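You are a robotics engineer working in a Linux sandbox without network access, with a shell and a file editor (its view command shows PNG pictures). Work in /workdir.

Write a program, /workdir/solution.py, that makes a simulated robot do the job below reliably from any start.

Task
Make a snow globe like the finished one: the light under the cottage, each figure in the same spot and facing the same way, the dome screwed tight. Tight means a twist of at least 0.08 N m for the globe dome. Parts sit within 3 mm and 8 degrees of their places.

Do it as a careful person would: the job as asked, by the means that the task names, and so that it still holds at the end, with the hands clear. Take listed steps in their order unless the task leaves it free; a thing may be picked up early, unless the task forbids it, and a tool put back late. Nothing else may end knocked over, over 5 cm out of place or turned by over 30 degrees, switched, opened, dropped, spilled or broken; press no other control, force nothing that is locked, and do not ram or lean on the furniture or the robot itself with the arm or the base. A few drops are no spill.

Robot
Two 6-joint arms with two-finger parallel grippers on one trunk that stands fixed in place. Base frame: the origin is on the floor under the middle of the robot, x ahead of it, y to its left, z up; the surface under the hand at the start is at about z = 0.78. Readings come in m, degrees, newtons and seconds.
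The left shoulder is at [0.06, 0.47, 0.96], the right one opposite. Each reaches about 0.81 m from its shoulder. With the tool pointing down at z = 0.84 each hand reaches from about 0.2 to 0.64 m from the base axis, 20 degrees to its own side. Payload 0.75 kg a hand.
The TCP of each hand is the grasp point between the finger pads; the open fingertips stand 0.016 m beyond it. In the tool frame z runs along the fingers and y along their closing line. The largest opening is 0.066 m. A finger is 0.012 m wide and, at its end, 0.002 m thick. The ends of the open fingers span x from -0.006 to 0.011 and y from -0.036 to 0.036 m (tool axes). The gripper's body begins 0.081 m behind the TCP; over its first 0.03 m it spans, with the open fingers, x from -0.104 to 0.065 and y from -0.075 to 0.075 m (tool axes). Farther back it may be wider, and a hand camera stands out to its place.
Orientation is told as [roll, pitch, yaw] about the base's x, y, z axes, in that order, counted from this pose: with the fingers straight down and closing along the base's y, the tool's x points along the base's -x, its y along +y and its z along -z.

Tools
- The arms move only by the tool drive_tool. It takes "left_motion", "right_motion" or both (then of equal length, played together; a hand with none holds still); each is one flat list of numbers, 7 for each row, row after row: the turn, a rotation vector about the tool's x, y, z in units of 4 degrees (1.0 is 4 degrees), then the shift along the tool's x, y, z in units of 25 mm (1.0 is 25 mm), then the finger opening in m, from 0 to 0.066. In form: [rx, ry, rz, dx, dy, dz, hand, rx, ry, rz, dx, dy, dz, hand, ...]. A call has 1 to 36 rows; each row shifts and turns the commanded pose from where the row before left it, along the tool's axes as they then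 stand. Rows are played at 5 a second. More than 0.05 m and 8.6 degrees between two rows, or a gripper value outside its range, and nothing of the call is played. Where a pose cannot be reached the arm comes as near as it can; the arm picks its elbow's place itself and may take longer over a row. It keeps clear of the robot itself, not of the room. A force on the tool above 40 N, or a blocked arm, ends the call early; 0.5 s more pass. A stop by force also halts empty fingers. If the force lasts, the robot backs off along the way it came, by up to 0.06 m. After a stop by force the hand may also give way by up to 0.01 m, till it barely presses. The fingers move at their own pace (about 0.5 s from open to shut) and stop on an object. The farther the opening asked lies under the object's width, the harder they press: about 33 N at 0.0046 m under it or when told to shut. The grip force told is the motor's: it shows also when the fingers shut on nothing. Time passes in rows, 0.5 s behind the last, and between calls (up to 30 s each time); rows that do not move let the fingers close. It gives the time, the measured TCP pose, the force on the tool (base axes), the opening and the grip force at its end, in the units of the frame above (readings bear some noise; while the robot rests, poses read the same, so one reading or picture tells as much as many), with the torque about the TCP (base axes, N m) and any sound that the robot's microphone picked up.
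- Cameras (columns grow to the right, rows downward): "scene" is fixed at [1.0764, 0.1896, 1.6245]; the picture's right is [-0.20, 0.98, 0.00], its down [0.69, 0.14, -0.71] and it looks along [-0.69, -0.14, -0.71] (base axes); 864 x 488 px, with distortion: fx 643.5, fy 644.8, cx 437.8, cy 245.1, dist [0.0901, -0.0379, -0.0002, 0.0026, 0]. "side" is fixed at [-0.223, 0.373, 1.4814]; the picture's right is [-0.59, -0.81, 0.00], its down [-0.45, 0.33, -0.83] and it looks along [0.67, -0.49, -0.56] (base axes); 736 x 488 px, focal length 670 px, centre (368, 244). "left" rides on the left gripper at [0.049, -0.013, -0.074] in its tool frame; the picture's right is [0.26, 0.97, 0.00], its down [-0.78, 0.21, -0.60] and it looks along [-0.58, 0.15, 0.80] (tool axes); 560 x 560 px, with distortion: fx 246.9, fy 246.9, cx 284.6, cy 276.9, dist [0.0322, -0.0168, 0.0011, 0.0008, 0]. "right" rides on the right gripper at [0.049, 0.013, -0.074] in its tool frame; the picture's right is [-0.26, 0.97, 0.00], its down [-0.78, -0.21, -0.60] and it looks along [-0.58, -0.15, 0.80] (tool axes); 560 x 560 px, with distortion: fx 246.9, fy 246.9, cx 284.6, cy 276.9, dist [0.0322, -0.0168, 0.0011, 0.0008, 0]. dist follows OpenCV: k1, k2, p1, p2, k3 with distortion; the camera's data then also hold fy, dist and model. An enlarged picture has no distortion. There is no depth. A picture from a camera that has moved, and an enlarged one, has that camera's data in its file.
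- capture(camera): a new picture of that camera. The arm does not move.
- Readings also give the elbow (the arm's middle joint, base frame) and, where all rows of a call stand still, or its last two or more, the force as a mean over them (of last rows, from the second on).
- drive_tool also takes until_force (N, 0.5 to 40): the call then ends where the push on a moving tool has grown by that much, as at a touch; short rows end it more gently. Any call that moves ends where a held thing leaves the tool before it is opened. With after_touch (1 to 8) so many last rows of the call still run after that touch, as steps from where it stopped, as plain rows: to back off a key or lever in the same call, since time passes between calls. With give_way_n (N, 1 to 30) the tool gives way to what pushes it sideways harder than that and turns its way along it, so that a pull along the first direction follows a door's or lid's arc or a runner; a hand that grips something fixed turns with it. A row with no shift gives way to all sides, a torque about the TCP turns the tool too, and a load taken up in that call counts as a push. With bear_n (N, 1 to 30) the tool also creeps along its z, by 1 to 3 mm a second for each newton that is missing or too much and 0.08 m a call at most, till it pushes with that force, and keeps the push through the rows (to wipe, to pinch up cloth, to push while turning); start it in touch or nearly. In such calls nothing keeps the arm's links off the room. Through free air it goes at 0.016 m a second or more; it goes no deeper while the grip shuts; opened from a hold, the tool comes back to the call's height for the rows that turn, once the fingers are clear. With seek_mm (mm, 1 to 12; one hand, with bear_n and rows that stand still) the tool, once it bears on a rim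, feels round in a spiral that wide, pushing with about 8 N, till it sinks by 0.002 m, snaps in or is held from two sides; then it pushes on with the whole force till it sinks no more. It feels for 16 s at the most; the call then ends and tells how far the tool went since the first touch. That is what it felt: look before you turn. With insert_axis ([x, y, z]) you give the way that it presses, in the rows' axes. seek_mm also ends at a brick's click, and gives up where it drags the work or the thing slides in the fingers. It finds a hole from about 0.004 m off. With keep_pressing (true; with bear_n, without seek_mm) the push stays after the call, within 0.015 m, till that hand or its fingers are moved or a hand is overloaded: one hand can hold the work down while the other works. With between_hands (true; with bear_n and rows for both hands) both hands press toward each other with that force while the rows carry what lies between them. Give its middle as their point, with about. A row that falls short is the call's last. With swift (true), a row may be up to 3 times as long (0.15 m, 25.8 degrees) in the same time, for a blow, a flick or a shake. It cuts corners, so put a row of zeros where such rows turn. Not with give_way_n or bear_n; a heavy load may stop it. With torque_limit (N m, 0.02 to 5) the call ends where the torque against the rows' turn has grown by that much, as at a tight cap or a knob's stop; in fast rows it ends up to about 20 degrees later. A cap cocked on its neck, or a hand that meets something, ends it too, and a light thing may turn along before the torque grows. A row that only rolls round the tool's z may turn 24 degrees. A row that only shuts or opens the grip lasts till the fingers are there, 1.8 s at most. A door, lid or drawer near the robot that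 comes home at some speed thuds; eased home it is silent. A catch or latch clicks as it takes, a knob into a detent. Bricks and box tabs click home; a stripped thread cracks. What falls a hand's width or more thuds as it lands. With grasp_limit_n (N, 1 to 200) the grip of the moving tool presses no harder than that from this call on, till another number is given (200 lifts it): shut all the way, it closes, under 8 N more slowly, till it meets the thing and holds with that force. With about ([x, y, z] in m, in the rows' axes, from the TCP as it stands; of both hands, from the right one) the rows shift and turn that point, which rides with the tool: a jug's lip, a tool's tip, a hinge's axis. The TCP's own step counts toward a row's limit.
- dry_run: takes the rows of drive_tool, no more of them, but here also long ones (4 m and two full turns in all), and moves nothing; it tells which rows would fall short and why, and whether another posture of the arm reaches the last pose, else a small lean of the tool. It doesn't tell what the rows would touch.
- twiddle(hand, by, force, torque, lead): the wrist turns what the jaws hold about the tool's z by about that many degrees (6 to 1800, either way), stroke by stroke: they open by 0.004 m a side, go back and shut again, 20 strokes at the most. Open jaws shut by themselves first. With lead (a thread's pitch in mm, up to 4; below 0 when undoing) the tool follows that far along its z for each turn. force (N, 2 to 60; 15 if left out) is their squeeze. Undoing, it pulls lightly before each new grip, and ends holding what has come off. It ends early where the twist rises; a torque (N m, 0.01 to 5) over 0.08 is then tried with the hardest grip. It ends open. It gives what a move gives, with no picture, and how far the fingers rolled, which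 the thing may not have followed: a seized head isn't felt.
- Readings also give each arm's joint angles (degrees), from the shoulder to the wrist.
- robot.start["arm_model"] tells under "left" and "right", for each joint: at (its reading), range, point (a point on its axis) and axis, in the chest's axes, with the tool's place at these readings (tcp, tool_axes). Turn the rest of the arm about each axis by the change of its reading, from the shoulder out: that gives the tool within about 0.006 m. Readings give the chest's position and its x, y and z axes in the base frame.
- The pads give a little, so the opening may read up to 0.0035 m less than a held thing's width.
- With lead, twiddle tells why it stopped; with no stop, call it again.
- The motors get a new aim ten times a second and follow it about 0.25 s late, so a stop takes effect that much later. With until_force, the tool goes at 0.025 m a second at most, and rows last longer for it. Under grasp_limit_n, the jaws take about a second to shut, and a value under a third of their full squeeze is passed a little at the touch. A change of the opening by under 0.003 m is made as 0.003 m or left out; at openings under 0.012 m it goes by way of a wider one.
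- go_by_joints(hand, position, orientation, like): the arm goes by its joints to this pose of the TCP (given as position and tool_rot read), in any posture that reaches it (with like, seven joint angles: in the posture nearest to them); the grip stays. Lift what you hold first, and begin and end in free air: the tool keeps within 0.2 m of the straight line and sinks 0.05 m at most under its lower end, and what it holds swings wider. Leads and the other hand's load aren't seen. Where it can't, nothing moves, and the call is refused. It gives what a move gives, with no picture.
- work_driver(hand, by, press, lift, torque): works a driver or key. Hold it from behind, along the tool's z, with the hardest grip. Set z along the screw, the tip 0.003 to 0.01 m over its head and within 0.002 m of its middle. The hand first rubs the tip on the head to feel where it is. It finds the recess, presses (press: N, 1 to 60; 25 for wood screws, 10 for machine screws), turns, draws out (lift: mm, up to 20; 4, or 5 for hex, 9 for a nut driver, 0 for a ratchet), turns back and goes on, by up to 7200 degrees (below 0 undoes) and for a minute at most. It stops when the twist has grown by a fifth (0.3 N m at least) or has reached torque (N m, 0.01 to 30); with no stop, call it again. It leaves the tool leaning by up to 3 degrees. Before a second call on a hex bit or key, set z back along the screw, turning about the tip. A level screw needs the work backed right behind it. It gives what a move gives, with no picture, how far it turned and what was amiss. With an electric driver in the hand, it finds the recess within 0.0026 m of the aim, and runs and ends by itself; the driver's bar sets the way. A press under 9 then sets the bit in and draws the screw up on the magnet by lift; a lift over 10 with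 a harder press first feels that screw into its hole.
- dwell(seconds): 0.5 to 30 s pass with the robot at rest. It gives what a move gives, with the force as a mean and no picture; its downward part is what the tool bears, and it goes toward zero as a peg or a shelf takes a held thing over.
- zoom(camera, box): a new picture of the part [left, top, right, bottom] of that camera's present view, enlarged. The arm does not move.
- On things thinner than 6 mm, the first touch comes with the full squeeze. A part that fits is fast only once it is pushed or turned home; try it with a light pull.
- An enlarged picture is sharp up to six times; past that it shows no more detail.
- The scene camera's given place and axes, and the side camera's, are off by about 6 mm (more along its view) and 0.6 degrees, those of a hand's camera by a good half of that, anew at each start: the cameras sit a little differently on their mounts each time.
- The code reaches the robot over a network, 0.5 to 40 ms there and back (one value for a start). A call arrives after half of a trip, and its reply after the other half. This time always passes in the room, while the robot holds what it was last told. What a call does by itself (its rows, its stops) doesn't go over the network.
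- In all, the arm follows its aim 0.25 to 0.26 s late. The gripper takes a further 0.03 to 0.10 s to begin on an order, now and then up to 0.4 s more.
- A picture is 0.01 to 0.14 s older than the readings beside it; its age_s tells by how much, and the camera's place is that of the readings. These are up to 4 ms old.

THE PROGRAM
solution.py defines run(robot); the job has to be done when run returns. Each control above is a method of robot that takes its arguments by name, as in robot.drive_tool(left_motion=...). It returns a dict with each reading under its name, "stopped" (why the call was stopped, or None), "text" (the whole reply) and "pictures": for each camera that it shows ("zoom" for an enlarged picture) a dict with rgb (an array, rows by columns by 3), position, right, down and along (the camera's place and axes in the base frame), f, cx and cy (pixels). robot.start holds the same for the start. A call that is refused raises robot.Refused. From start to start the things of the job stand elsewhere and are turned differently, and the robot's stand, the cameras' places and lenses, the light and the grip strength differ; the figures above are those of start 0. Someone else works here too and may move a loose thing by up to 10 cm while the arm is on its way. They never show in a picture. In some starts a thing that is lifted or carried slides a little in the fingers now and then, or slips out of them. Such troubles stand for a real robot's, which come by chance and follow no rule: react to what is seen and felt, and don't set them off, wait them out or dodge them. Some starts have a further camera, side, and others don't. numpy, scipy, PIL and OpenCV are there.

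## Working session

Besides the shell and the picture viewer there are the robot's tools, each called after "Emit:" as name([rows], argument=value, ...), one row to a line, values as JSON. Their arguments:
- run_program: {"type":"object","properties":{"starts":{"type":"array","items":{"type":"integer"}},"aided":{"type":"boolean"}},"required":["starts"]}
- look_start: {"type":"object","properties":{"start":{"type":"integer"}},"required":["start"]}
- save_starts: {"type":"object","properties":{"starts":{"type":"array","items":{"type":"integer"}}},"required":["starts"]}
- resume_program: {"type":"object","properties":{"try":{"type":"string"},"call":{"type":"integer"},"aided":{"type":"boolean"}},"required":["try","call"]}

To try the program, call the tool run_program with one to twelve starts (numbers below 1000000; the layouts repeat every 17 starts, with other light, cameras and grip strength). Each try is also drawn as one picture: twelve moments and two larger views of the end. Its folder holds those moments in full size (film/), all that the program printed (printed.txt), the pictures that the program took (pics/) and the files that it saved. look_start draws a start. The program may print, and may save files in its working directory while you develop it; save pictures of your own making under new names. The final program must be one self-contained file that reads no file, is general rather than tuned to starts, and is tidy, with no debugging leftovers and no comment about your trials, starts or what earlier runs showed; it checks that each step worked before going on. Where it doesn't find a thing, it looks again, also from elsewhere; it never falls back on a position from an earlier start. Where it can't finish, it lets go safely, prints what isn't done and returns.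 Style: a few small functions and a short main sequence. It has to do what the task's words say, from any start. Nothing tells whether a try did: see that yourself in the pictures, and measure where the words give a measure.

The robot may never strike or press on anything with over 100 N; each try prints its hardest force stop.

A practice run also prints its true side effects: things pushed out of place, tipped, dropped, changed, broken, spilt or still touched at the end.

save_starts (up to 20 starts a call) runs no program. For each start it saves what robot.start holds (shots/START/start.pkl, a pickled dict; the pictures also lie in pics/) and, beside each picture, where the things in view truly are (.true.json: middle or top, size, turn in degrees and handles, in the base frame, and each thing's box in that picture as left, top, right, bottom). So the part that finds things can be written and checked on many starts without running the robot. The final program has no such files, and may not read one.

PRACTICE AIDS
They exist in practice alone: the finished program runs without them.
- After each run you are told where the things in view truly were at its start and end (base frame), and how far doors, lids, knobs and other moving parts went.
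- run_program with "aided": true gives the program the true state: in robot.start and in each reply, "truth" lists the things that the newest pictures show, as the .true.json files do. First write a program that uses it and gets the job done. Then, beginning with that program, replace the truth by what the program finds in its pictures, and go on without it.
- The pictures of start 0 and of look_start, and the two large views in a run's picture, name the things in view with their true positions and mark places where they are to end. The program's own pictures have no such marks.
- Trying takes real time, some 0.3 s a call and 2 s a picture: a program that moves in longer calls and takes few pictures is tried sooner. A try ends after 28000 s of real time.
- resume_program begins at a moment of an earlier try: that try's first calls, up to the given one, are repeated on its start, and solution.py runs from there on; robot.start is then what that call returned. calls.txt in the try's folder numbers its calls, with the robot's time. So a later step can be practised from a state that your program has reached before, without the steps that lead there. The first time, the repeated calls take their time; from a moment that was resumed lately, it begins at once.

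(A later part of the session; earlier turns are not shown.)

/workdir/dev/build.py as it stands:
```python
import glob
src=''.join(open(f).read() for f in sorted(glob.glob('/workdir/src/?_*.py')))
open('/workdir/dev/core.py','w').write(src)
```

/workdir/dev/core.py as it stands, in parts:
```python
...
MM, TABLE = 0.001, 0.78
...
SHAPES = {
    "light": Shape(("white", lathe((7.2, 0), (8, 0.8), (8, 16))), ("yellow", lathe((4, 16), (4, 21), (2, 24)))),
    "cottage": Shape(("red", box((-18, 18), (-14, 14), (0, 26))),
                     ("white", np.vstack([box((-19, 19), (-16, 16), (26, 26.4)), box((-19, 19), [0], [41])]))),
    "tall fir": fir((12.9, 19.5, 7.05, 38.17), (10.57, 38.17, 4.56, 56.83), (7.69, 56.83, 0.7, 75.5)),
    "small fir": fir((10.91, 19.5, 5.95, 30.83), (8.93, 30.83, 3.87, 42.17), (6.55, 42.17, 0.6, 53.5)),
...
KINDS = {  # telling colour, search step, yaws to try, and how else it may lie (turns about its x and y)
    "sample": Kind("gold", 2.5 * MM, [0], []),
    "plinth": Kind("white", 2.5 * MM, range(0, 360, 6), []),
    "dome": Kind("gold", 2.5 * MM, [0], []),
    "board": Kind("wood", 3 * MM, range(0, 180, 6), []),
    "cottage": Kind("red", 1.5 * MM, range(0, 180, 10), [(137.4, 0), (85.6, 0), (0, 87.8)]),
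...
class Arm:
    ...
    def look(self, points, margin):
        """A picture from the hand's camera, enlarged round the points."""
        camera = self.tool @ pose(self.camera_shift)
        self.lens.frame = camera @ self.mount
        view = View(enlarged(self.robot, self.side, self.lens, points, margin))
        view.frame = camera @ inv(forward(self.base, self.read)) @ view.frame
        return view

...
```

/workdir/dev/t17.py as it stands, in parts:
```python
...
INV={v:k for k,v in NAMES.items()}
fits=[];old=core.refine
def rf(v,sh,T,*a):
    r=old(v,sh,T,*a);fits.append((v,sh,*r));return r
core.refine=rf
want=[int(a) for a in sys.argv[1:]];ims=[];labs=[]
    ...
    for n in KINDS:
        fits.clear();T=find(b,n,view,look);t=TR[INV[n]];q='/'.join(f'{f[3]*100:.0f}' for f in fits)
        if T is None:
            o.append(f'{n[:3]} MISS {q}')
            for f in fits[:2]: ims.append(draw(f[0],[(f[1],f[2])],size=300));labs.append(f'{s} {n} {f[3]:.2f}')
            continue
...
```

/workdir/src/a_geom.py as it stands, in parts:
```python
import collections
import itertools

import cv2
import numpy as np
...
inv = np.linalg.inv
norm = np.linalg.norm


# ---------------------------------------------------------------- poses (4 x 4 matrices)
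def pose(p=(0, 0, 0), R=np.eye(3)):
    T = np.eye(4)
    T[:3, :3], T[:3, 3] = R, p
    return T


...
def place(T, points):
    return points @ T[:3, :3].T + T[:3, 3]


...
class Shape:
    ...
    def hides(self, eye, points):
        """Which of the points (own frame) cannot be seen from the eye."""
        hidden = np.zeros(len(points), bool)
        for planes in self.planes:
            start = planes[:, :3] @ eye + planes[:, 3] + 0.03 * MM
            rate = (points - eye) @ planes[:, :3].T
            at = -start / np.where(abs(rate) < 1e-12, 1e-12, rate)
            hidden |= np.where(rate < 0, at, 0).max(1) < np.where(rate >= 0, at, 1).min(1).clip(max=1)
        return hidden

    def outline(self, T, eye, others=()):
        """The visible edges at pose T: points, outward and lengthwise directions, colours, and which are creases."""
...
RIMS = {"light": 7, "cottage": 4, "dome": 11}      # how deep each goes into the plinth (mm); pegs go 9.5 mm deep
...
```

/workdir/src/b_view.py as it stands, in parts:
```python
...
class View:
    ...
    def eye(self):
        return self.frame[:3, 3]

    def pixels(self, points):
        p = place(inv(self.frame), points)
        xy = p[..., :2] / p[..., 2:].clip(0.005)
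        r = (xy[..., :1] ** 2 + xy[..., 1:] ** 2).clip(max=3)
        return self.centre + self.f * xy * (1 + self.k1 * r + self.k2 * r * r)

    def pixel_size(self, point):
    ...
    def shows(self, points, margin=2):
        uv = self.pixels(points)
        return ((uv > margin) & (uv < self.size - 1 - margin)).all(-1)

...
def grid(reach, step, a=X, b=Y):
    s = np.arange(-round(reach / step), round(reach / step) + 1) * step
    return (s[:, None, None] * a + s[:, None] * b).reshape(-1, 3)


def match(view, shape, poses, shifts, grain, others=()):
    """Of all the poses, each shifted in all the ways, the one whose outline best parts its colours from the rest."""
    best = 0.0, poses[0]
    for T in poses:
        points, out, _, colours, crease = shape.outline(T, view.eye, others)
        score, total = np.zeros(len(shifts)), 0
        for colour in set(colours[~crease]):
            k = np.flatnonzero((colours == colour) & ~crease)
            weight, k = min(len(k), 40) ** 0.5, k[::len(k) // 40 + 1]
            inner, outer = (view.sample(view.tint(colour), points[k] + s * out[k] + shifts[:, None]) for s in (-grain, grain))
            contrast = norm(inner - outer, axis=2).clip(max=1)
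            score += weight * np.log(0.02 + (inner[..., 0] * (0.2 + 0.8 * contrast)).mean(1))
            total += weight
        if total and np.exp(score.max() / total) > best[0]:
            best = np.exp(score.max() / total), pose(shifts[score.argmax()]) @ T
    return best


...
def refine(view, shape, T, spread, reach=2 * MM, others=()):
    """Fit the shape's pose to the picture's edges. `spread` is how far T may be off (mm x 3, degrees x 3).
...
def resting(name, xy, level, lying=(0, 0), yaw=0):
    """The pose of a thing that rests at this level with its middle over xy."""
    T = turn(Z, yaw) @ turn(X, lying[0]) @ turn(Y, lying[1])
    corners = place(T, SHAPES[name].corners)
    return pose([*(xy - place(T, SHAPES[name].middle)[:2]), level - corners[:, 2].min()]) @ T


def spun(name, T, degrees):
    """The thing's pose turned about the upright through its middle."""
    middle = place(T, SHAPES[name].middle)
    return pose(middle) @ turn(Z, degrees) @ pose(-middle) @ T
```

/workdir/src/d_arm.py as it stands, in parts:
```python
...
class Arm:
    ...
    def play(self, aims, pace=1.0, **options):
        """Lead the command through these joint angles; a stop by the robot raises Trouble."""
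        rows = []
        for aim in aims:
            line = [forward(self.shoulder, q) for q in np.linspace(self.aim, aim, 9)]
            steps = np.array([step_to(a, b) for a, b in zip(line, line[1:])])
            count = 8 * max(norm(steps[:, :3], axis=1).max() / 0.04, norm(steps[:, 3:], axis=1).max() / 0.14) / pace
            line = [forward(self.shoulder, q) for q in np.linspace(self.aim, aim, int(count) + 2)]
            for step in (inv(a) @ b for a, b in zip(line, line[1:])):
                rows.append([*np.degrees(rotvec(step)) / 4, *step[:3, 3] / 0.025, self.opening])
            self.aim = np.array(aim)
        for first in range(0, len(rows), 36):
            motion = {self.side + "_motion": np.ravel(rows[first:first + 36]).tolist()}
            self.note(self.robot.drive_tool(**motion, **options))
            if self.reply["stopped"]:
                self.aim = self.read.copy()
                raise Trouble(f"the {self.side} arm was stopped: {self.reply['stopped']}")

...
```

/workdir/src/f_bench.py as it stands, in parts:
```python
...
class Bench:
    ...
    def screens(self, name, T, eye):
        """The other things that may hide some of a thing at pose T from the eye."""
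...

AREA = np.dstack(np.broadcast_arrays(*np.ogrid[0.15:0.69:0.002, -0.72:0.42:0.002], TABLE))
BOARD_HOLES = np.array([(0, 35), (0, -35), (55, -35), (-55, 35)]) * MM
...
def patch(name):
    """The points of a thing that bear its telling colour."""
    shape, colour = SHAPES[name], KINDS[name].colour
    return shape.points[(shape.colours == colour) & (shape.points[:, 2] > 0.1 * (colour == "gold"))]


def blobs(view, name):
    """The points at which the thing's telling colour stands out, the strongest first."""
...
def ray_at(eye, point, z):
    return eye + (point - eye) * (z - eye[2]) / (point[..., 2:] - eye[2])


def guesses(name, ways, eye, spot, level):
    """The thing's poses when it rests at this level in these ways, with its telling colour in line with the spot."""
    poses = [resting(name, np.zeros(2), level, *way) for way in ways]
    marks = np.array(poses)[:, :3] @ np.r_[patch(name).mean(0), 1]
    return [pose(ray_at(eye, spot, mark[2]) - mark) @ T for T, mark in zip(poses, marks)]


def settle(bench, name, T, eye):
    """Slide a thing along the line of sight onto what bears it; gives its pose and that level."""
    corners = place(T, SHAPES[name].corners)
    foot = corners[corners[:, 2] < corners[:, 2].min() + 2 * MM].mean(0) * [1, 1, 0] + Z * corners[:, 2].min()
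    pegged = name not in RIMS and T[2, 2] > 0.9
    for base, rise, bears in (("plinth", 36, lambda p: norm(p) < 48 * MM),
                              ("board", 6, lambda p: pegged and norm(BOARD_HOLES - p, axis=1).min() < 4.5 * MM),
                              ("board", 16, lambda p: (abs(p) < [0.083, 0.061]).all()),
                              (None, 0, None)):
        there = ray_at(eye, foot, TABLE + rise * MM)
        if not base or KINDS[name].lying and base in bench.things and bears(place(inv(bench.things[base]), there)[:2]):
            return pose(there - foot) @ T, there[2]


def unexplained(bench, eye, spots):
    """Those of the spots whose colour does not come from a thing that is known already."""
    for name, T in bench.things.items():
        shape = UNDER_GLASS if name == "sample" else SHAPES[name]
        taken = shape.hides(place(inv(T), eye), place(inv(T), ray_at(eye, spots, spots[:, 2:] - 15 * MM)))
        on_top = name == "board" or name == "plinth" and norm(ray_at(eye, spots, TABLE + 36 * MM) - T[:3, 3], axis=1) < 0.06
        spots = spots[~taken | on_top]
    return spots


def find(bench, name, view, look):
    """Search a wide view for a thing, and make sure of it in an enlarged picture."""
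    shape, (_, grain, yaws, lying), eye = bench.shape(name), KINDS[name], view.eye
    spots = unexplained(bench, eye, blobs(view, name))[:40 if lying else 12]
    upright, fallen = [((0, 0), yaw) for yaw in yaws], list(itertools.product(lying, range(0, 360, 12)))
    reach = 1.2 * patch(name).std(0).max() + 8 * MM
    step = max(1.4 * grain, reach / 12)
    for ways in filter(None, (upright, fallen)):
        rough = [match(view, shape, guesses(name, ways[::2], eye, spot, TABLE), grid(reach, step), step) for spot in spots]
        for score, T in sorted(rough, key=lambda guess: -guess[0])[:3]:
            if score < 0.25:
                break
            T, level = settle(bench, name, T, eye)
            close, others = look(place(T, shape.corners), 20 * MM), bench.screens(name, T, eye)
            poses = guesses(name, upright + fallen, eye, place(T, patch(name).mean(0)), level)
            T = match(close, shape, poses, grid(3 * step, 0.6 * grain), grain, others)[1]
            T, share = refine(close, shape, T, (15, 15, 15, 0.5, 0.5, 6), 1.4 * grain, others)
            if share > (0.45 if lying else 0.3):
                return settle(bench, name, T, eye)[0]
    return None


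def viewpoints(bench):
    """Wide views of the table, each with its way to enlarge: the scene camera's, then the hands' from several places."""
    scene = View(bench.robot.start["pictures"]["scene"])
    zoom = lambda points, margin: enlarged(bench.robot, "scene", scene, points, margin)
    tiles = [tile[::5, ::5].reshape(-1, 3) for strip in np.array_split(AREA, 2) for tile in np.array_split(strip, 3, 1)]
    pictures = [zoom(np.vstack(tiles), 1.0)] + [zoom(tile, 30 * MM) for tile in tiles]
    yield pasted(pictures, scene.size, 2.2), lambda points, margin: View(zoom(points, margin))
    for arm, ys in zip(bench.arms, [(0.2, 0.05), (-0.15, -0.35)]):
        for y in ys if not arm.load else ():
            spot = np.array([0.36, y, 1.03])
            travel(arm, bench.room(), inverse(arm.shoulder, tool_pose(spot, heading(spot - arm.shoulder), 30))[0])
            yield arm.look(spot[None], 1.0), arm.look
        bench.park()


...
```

View /workdir/dev/m1.png

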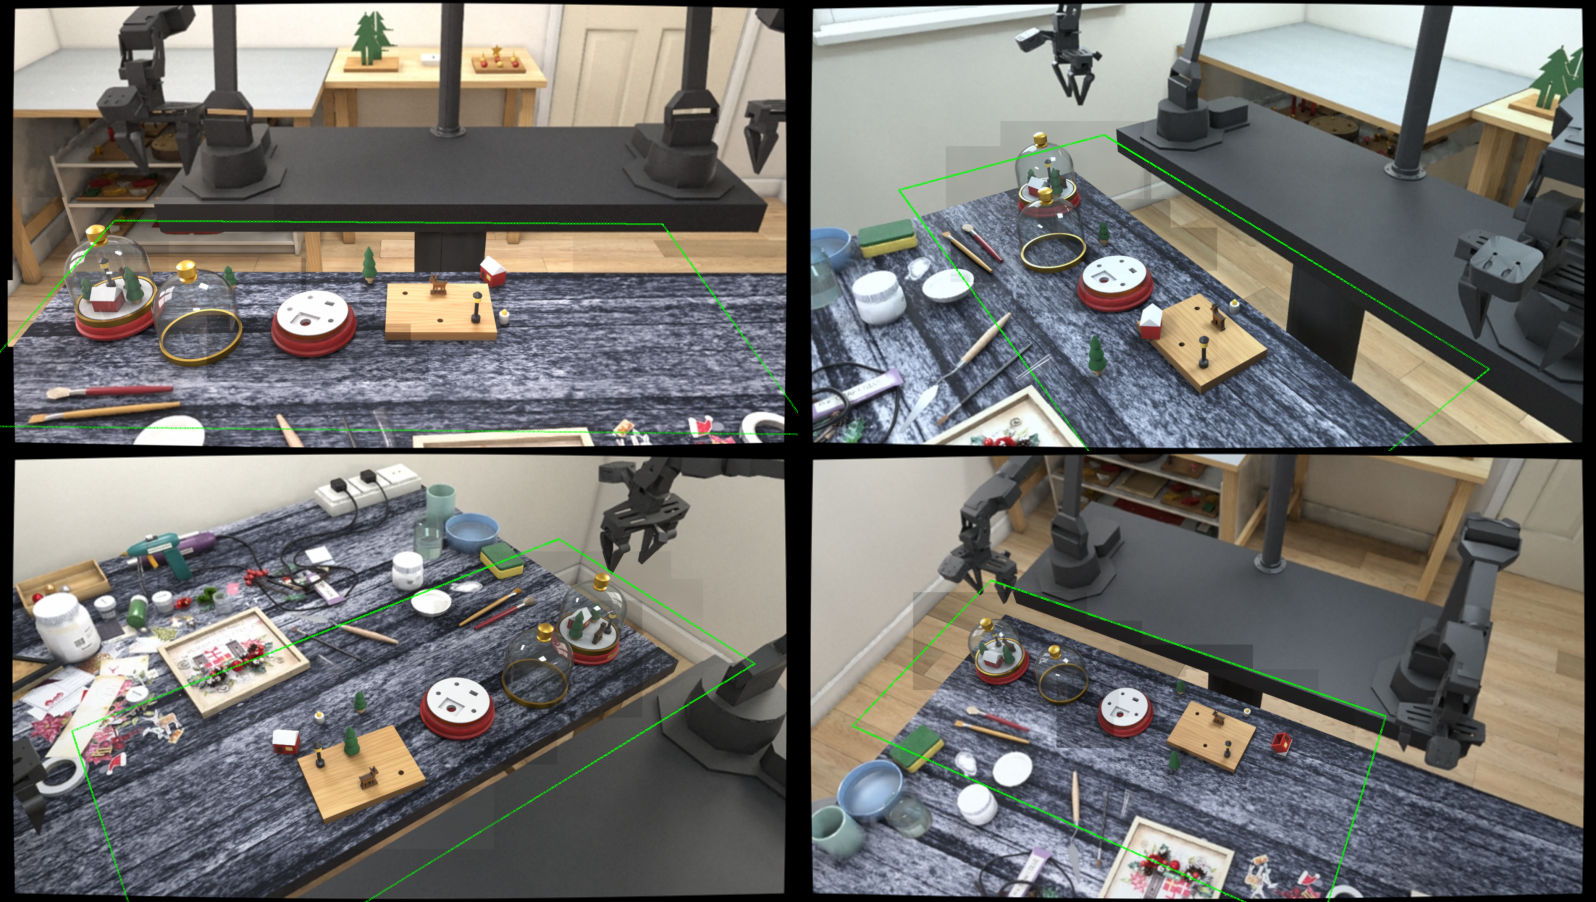

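```bash
cd /workdir && python3 - <<'E'
p='src/f_bench.py';s=open(p).read()
a,b=s.index('def find('),s.index('def viewpoints(')
s=s[:a]+'''def examine(bench, name, view, poses, reach):
    """The best fit of a thing near these poses, and how much of it is truly seen there."""
    shape, grain = bench.shape(name), KINDS[name].grain
    others = bench.screens(name, poses[0], view.eye)
    T = match(view, shape, poses, grid(reach, 0.6 * grain), grain, others)[1]
    T, share = refine(view, shape, T, (15, 15, 15, 0.5, 0.5, 6), 1.4 * grain, others)
    in_view = view.shows(shape.outline(T, view.eye, others)[0]).sum() / len(shape.outline(T, view.eye)[0])
    return T, share * min(1.6 * in_view, 1)


def find(bench, name, view, look):
    """Search a wide view for a thing, and make sure of it in an enlarged picture."""
    shape, (_, grain, yaws, lying), eye = bench.shape(name), KINDS[name], view.eye
    spots = unexplained(bench, eye, blobs(view, name))[:6 if name in ("plinth", "board") else 30]
    upright, fallen = [((0, 0), yaw) for yaw in yaws], list(itertools.product(lying, range(0, 360, 12)))
    reach = 1.2 * patch(name).std(0).max() + 8 * MM
    step, fits = max(1.4 * grain, reach / 10), []
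    for ways in filter(None, (upright, fallen)):
        rough = [match(view, shape, guesses(name, ways[::2], eye, spot, TABLE), grid(reach, step), step) for spot in spots]
        for _, T in sorted(rough, key=lambda guess: -guess[0])[:6]:
            T = settle(bench, name, T, eye)[0]
            fits.append(examine(bench, name, view, [spun(name, T, a) for a in (0, -5, 5, -10, 10)], 1.5 * step))
        fits.sort(key=lambda fit: -fit[1])
        if fits and fits[0][1] > 0.55:
            break
    best = None, 0.38 if lying else 0.28
    for T, share in fits[:3]:
        if share > 0.8 * best[1]:
            T, level = settle(bench, name, T, eye)
            poses = guesses(name, upright + fallen, eye, place(T, patch(name).mean(0)), level)
            best = max(best, examine(bench, name, look(place(T, shape.corners), 20 * MM), poses, 4 * grain), key=lambda fit: fit[1])
    return None if best[0] is None else settle(bench, name, best[0], eye)[0]


'''+s[b:]
s=s.replace("np.ogrid[0.15:0.69:0.002, -0.72:0.42:0.002]","np.ogrid[0.17:0.69:0.002, -0.66:0.42:0.002]")
open(p,'w').write(s)
p='dev/t17.py';s=open(p).read()
s=s.replace("""fits=[];old=core.refine
def rf(v,sh,T,*a):
    r=old(v,sh,T,*a);fits.append((v,sh,*r));return r
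core.refine=rf""","""fits=[];wide=[];old=core.examine
def rf(b,n,v,*a):
    r=old(b,n,v,*a);(wide if v is view else fits).append((v,SHAPES[n],*r));return r
core.examine=rf""").replace("fits.clear();","fits.clear();wide.clear();").replace("for f in fits)\n","for f in fits)+'('+','.join(f'{x*100:.0f}' for x in sorted([f[3] for f in wide])[::-1][:2])+')'\n")
open(p,'w').write(s)
E
python3 dev/build.py; cd dev;export OMP_NUM_THREADS=1 OPENBLAS_NUM_THREADS=1; rm -f m1.png m2.png; python3 t17.py 102 103 104 105 106 107 > /tmp/a.txt 2>&1 & python3 -m cProfile -o /tmp/prof t17.py 108 110 113 114 116 117 118 >/tmp/b.txt 2>&1; wait; cat /tmp/a.txt /tmp/b.txt; python3 -c "
import pstats;pstats.Stats('/tmp/prof').sort_stats('tottime').print_stats(12)" | tail -16 | cut -c1-130
```

```text
102 24s sam 50(54,12) | pli -5,-11 63(66,16) | dom 58(59,13) | boa 75(91,43) | cot 95(93,29) | tal 78(72,26) | sma 83(78,21) | lan 45(56,31) | dee -189,-683 DZ-6 Y134 1/50/40(64,49) | lig -8,-12 67(65,35)
103 28s sam 28,-16 46(48,13) | pli 25,-6 62(64,17) | dom 63/63/63(65,65) | boa 85/85/85(84,84) | cot 90(84,25) | tal 87(84,24) | sma 72(77,12) | lan 50(51,31) | dee 70(73,30) | lig 26,-11 TILT90/0 57(64,30)
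104 26s sam 51(52,37) | pli 3,-6 Y-139 45(47,16) | dom 66(64,14) | boa 74(76,57) | cot 95(93,25) | tal 84(89,19) | sma 52(58) | lan MISS 31(40,27) | dee 68/68(58,58) | lig -4,-2 TILT90/0 60(73,29)
105 26s sam 51/39(53,41) | pli -11,6 64(65,16) | dom 60/60(59,59) | boa 96(94,39) | cot 94(91,28) | tal 79(76,27) | sma 83(80,25) | lan 53(57,34) | dee -75,-521 DZ-6 Y-50 0/37/39(68,36) | lig -12,7 79(69,25)
106 23s sam 52/52(54,54) | pli -1,5 58(53,17) | dom 66(63,18) | boa 83(85,45) | cot 95(94,21) | tal 88(87,25) | sma 85(87,14) | lan 52(65,24) | dee 74(66,31) | lig -1,4 75(74,24)
107 26s sam 51/51(52,52) | pli -3,-18 63(67,21) | dom 58/58(57,56) | boa 88(73,36) | cot 94(90,26) | tal 84(75,29) | sma 80(77,19) | lan 44(51,30) | dee MISS 0(64,25) | lig -7,-20 73(78,20)
108 30s sam 53/53(55,55) | pli -7,-2 65(68,13) | dom 59(59,11) | boa 82/82/82(82,82) | cot 96(93,26) | tal 80(76,45) | sma 75(58,18) | lan 56(64,28) | dee 69(34,28) | lig -9,-3 61(57,25)
110 25s sam 29/29/13(30,30) | pli -3,-7 56(57,12) | dom 48/49(48,47) | boa 63(63,30) | cot 85(85,26) | tal 84(82,31) | sma 85(83,6) | lan 64(75,24) | dee 74/74(64,63) | lig -3,-6 65(63,14)
113 29s sam 52/52(54,54) | pli 12,-6 66(67,12) | dom 57(58,11) | boa 84(91,37) | cot 96(92,30) | tal MISS 26(31,27) | sma 82(68,27) | lan 62(62,30) | dee 71(45,40) | lig 12,-6 73(75,17)
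114 26s sam 39/39(39,39) | pli 14,-12 59(62,17) | dom 56/56(56,56) | boa 71/71/71(75,74) | cot 90(89,26) | tal 89(84,25) | sma 83(81,15) | lan 56(72,18) | dee 66(67,39) | lig 11,-11 62(63,18)
116 28s sam 44(45,10) | pli 4,-4 64(67,16) | dom 59/59(60,59) | boa 81/81/81(70,70) | cot 94(93,25) | tal 80(86,26) | sma 86(82,19) | lan 53(54,34) | dee 77(75,37) | lig 2,-4 65(63,25)
117 34s sam 56/55(61,61) | pli 16,-6 65(68,13) | dom 52(56,12) | boa 82(78,48) | cot DZ11 93(79,33) | tal 68(71,28) | sma 77(66,31) | lan 68(67,31) | dee MISS 0/32/32(59,36) | lig 20,-5 60(55,30)
118 32s sam -18,25 46/46(48,48) | pli -12,16 62(69,15) | dom 52(55,16) | boa 78(68,52) | cot DZ11 91(77,30) | tal 83(79,44) | sma 65(54,29) | lan 53(56,28) | dee 75(68,48) | lig -9,11 88(73,22)

   ncalls  tottime  percall  cumtime  percall filename:lineno(function)
   800399   61.551    0.000   61.551    0.000 {method 'reduce' of 'numpy.ufunc' objects}
    92210   45.387    0.000   71.447    0.001 /workdir/dev/core.py:215(pixels)
    78352   22.839    0.000   22.839    0.000 {remap}
   190637   19.615    0.000   19.615    0.000 /workdir/dev/core.py:35(place)
    28628   18.214    0.001   37.750    0.001 /workdir/dev/core.py:90(hides)
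    96063   10.231    0.000   73.616    0.001 /workdir/dev/core.py:279(<genexpr>)
      138    8.402    0.061   65.792    0.477 /workdir/dev/emu.py:8(zoom)
    22910    4.958    0.000   49.304    0.002 /workdir/dev/core.py:100(outline)
      485    3.903    0.008    3.903    0.008 {imdecode}
     2109    3.518    0.002  125.398    0.059 /workdir/dev/core.py:270(match)
    69017    3.340    0.000   16.196    0.000 /workdir/dev/core.py:233(tint)
```

```bash
cd /workdir && python3 - <<'E'
p='src/f_bench.py';s=open(p).read()
a,b=s.index('def guesses('),s.index('def unexplained(')
s=s[:a]+'''def settle(bench, name, T, eye):
    """Slide a thing along the line of sight onto what bears it."""
    corners = place(T, SHAPES[name].corners)
    foot = np.r_[corners[corners[:, 2] < corners[:, 2].min() + 2 * MM, :2].mean(0), corners[:, 2].min()]
    pegged = name not in RIMS and T[2, 2] > 0.9
    for base, rise, bears in (("plinth", 36, lambda p: norm(p) < 48 * MM),
                              ("board", 6, lambda p: pegged and norm(BOARD_HOLES - p, axis=1).min() < 4.5 * MM),
                              ("board", 16, lambda p: (abs(p) < [0.083, 0.061]).all())):
        there = ray_at(eye, foot, TABLE + rise * MM)
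        if KINDS[name].lying and base in bench.things and bears(place(inv(bench.things[base]), there)[:2]):
            return pose(there - foot) @ T
    return pose(ray_at(eye, foot, TABLE) - foot) @ T


def in_line(name, poses, eye, spot):
    """The poses, moved over the table until the thing's telling colour is in line with the spot."""
    marks = np.array(poses)[:, :3] @ np.r_[patch(name).mean(0), 1]
    return [pose(ray_at(eye, spot, mark[2]) - mark) @ T for T, mark in zip(poses, marks)]


'''+s[b:]
a,b=s.index('def examine('),s.index('def viewpoints(')
s=s[:a]+'''def examine(bench, name, view, poses, reach):
    """The share of a thing that is seen at its best fit near these poses, and that fit."""
    shape, grain = bench.shape(name), KINDS[name].grain
    T = settle(bench, name, match(view, shape, poses, grid(reach, 0.7 * grain), grain)[1], view.eye)
    others = bench.screens(name, T, view.eye)
    T, share = refine(view, shape, T, (15, 15, 15, 0.5, 0.5, 6), 1.4 * grain, others)
    in_view = view.shows(shape.outline(T, view.eye, others)[0]).sum() / len(shape.outline(T, view.eye)[0])
    return share * min(1.6 * in_view, 1) + 0.04 * (T[2, 2] > 0.9), settle(bench, name, T, view.eye)


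def find(bench, name, view, look):
    """Search a wide view for a thing, and make sure of it in an enlarged picture."""
    shape, (_, grain, yaws, lying), eye = bench.shape(name), KINDS[name], view.eye
    spots = unexplained(bench, eye, blobs(view, name))[:6 if name in ("plinth", "board") else 30]
    upright = [resting(name, np.zeros(2), TABLE, yaw=yaw) for yaw in yaws]
    fallen = [resting(name, np.zeros(2), TABLE, way, yaw) for way in lying for yaw in range(0, 360, 10)]
    reach = 1.2 * patch(name).std(0).max() + 8 * MM
    step, fits = max(1.4 * grain, reach / 10), [(0, None)]
    for poses in filter(None, (upright, fallen)):
        rough = [match(view, shape, in_line(name, poses[::2], eye, spot), grid(reach, step), step) for spot in spots]
        fits += [examine(bench, name, view, [spun(name, T, a) for a in (0, -5, 5, -10, 10)], 1.5 * step)
                 for _, T in sorted(rough, key=first)[-6:]]
        if max(fits, key=first)[0] > 0.55:
            break
    for share, T in sorted(fits, key=first)[:-4:-1]:
        if share > 0.2:
            close, spot = look(place(T, shape.corners), 20 * MM), place(T, patch(name).mean(0))
            groups = [[T]] + [in_line(name, poses[k:k + 6], eye, spot) for poses in (upright, fallen) for k in range(0, len(poses), 6)]
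            share, T = max((examine(bench, name, close, group, 4 * grain) for group in groups), key=first)
            if share > (0.44 if lying else 0.3):
                return T
    return None


'''+s[b:]
open(p,'w').write(s)
p='src/a_geom.py';s=open(p).read()
s=s.replace("norm = np.linalg.norm\n","norm = np.linalg.norm\nfirst = operator.itemgetter(0)\n").replace("import itertools\n","import itertools\nimport operator\n");open(p,'w').write(s)
p='src/d_arm.py';s=open(p).read()
s=s.replace("for first in range(0, len(rows), 36):","for k in range(0, len(rows), 36):").replace("rows[first:first + 36]","rows[k:k + 36]");open(p,'w').write(s)
p='src/b_view.py';s=open(p).read()
s=s.replace('''        p = place(inv(self.frame), points)
        xy = p[..., :2] / p[..., 2:].clip(0.005)
        r = (xy[..., :1] ** 2 + xy[..., 1:] ** 2).clip(max=3)
        return self.centre + self.f * xy * (1 + self.k1 * r + self.k2 * r * r)
''','''        x, y, z = np.tensordot(self.frame[:3, :3], points - self.eye, (0, -1))
        z = z.clip(0.005)
        r = ((x * x + y * y) / (z * z)).clip(max=3)
        scale = (1 + self.k1 * r + self.k2 * r * r) / z
        return np.stack([self.centre[0] + self.f[0] * scale * x, self.centre[1] + self.f[1] * scale * y], -1)
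''').replace("contrast = norm(inner - outer, axis=2).clip(max=1)","contrast = np.sqrt((inner - outer) ** 2 @ np.ones(4, np.float32)).clip(max=1)")
open(p,'w').write(s)
p='src/a_geom.py';s=open(p).read()
s=s.replace('''            start = planes[:, :3] @ eye + planes[:, 3] + 0.03 * MM
            rate = (points - eye) @ planes[:, :3].T
''','''            start = planes[:, :3] @ eye[:, None] + planes[:, 3:] + 0.03 * MM
            rate = planes[:, :3] @ (points - eye).T
''').replace("np.where(rate < 0, at, 0).max(1) < np.where(rate >= 0, at, 1).min(1).clip(max=1)","np.where(rate < 0, at, 0).max(0) < np.where(rate >= 0, at, 1).min(0).clip(max=1)")
open(p,'w').write(s)
p='dev/t17.py';s=open(p).read()
s=s.replace("SHAPES[n],*r)","SHAPES[n],r[1],r[0])").replace("'/'.join(f'{f[3]*100:.0f}' for f in fits)","'/'.join(f'{max(f[3] for f in fits if f[0] is v)*100:.0f}' for v in dict.fromkeys(f[0] for f in fits))").replace("for f in fits[:2]:","for f in sorted(wide,key=lambda f:-f[3])[:2]+sorted(fits,key=lambda f:-f[3])[:1]:")
open(p,'w').write(s)
E
python3 dev/build.py; cd dev;export OMP_NUM_THREADS=1 OPENBLAS_NUM_THREADS=1; rm -f m1.png m2.png; python3 t17.py 102 103 104 105 106 107 > /tmp/a.txt 2>&1 & python3 t17.py 108 110 113 114 116 117 118 >/tmp/b.txt 2>&1; wait; cat /tmp/a.txt /tmp/b.txt
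```

```text
102 19s sam 54(57,15) | pli -5,-11 67(71,22) | dom 62(62,17) | boa 79(95,47) | cot 99(97,35) | tal 82(77,30) | sma 88(82,21) | lan 49(60,36) | dee 69(68,52) | lig -8,-12 71(69,39)
103 20s sam 28,-16 50(52,52) | pli 25,-6 66(68,20) | dom 67(69,69) | boa 89(88,87) | cot 94(88,28) | tal 91(88,26) | sma 77(80,16) | lan 54(55,29) | dee 76(77,38) | lig 23,-8 71(68,35)
104 22s sam 55(56,41) | pli 3,-6 58(51,22) | dom 70(68,68) | boa 78(80,61) | cot 99(98,32) | tal 89(93,19) | sma 57(61) | lan MISS 36/32/18(43,37) | dee 72(63,63) | lig -0,-3 74(77,32)
105 18s sam 55(56,45) | pli -11,6 68(69,24) | dom 63(63,63) | boa 100(98,45) | cot 98(96,32) | tal 83(80,31) | sma 87(84,32) | lan 57(61,39) | dee 75(72,41) | lig -12,7 83(73,28)
106 19s sam 56(58,42) | pli -1,5 62(57,20) | dom 70(67,22) | boa 87(89,47) | cot 99(98,26) | tal 92(91,29) | sma 90(91,18) | lan 55(70,29) | dee 78(70,38) | lig -1,4 79(79,27)
107 18s sam 55(57,56) | pli -3,-18 67(70,23) | dom 62(60,60) | boa 92(77,41) | cot 98(94,30) | tal 88(80,33) | sma 84(81,25) | lan 48(55,35) | dee 72(67,34) | lig -7,-20 77(82,24)
108 21s sam 57(59,12) | pli -7,-2 69(72,16) | dom 63(63,17) | boa 87(86,86) | cot 100(98,40) | tal 84(80,49) | sma 80(62,22) | lan 60(68,33) | dee 77(41,24) | lig -9,-3 64(62,25)
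110 18s sam 33(34,34) | pli -3,-7 60(61,19) | dom 52(51,51) | boa 68(67,34) | cot 87(89,30) | tal 88(86,36) | sma 89(87,11) | lan 69(80,27) | dee 78(68,67) | lig -3,-6 69(68,18)
113 21s sam 56(58,58) | pli 12,-6 70(70,16) | dom 61(62,15) | boa 89(95,41) | cot 100(96,34) | tal 89(83,31) | sma 85(71,25) | lan 66(67,34) | dee 76(51,41) | lig 12,-6 77(78,21)
114 21s sam 43(43,43) | pli 14,-12 63(66,21) | dom 60(60,60) | boa 76(79,79) | cot 94(93,30) | tal 93(88,30) | sma 89(84,16) | lan 60(77,21) | dee 70(46,45) | lig 12,-11 67(67,21)
116 18s sam 48(49,49) | pli 4,-4 68(71,20) | dom 63(63,63) | boa 86(74,74) | cot 98(97,30) | tal 83(90,31) | sma 89(86,16) | lan 57(58,31) | dee 81(78,41) | lig 2,-4 69(67,29)
117 23s sam 59(65,65) | pli 16,-6 69(72,19) | dom 55(61,17) | boa 86(81,52) | cot DZ11 94(79,33) | tal 73(75,32) | sma 81(70,35) | lan 72(67,35) | dee 77(63,40) | lig 20,-6 64(60,34)
118 25s sam -18,25 50(53,52) | pli -12,16 66(73,19) | dom 56(59,20) | boa 82(72,56) | cot DZ11 92(76,34) | tal 87(83,47) | sma 69(57,19) | lan 58(59,31) | dee 79(72,52) | lig -9,11 92(77,26)
```

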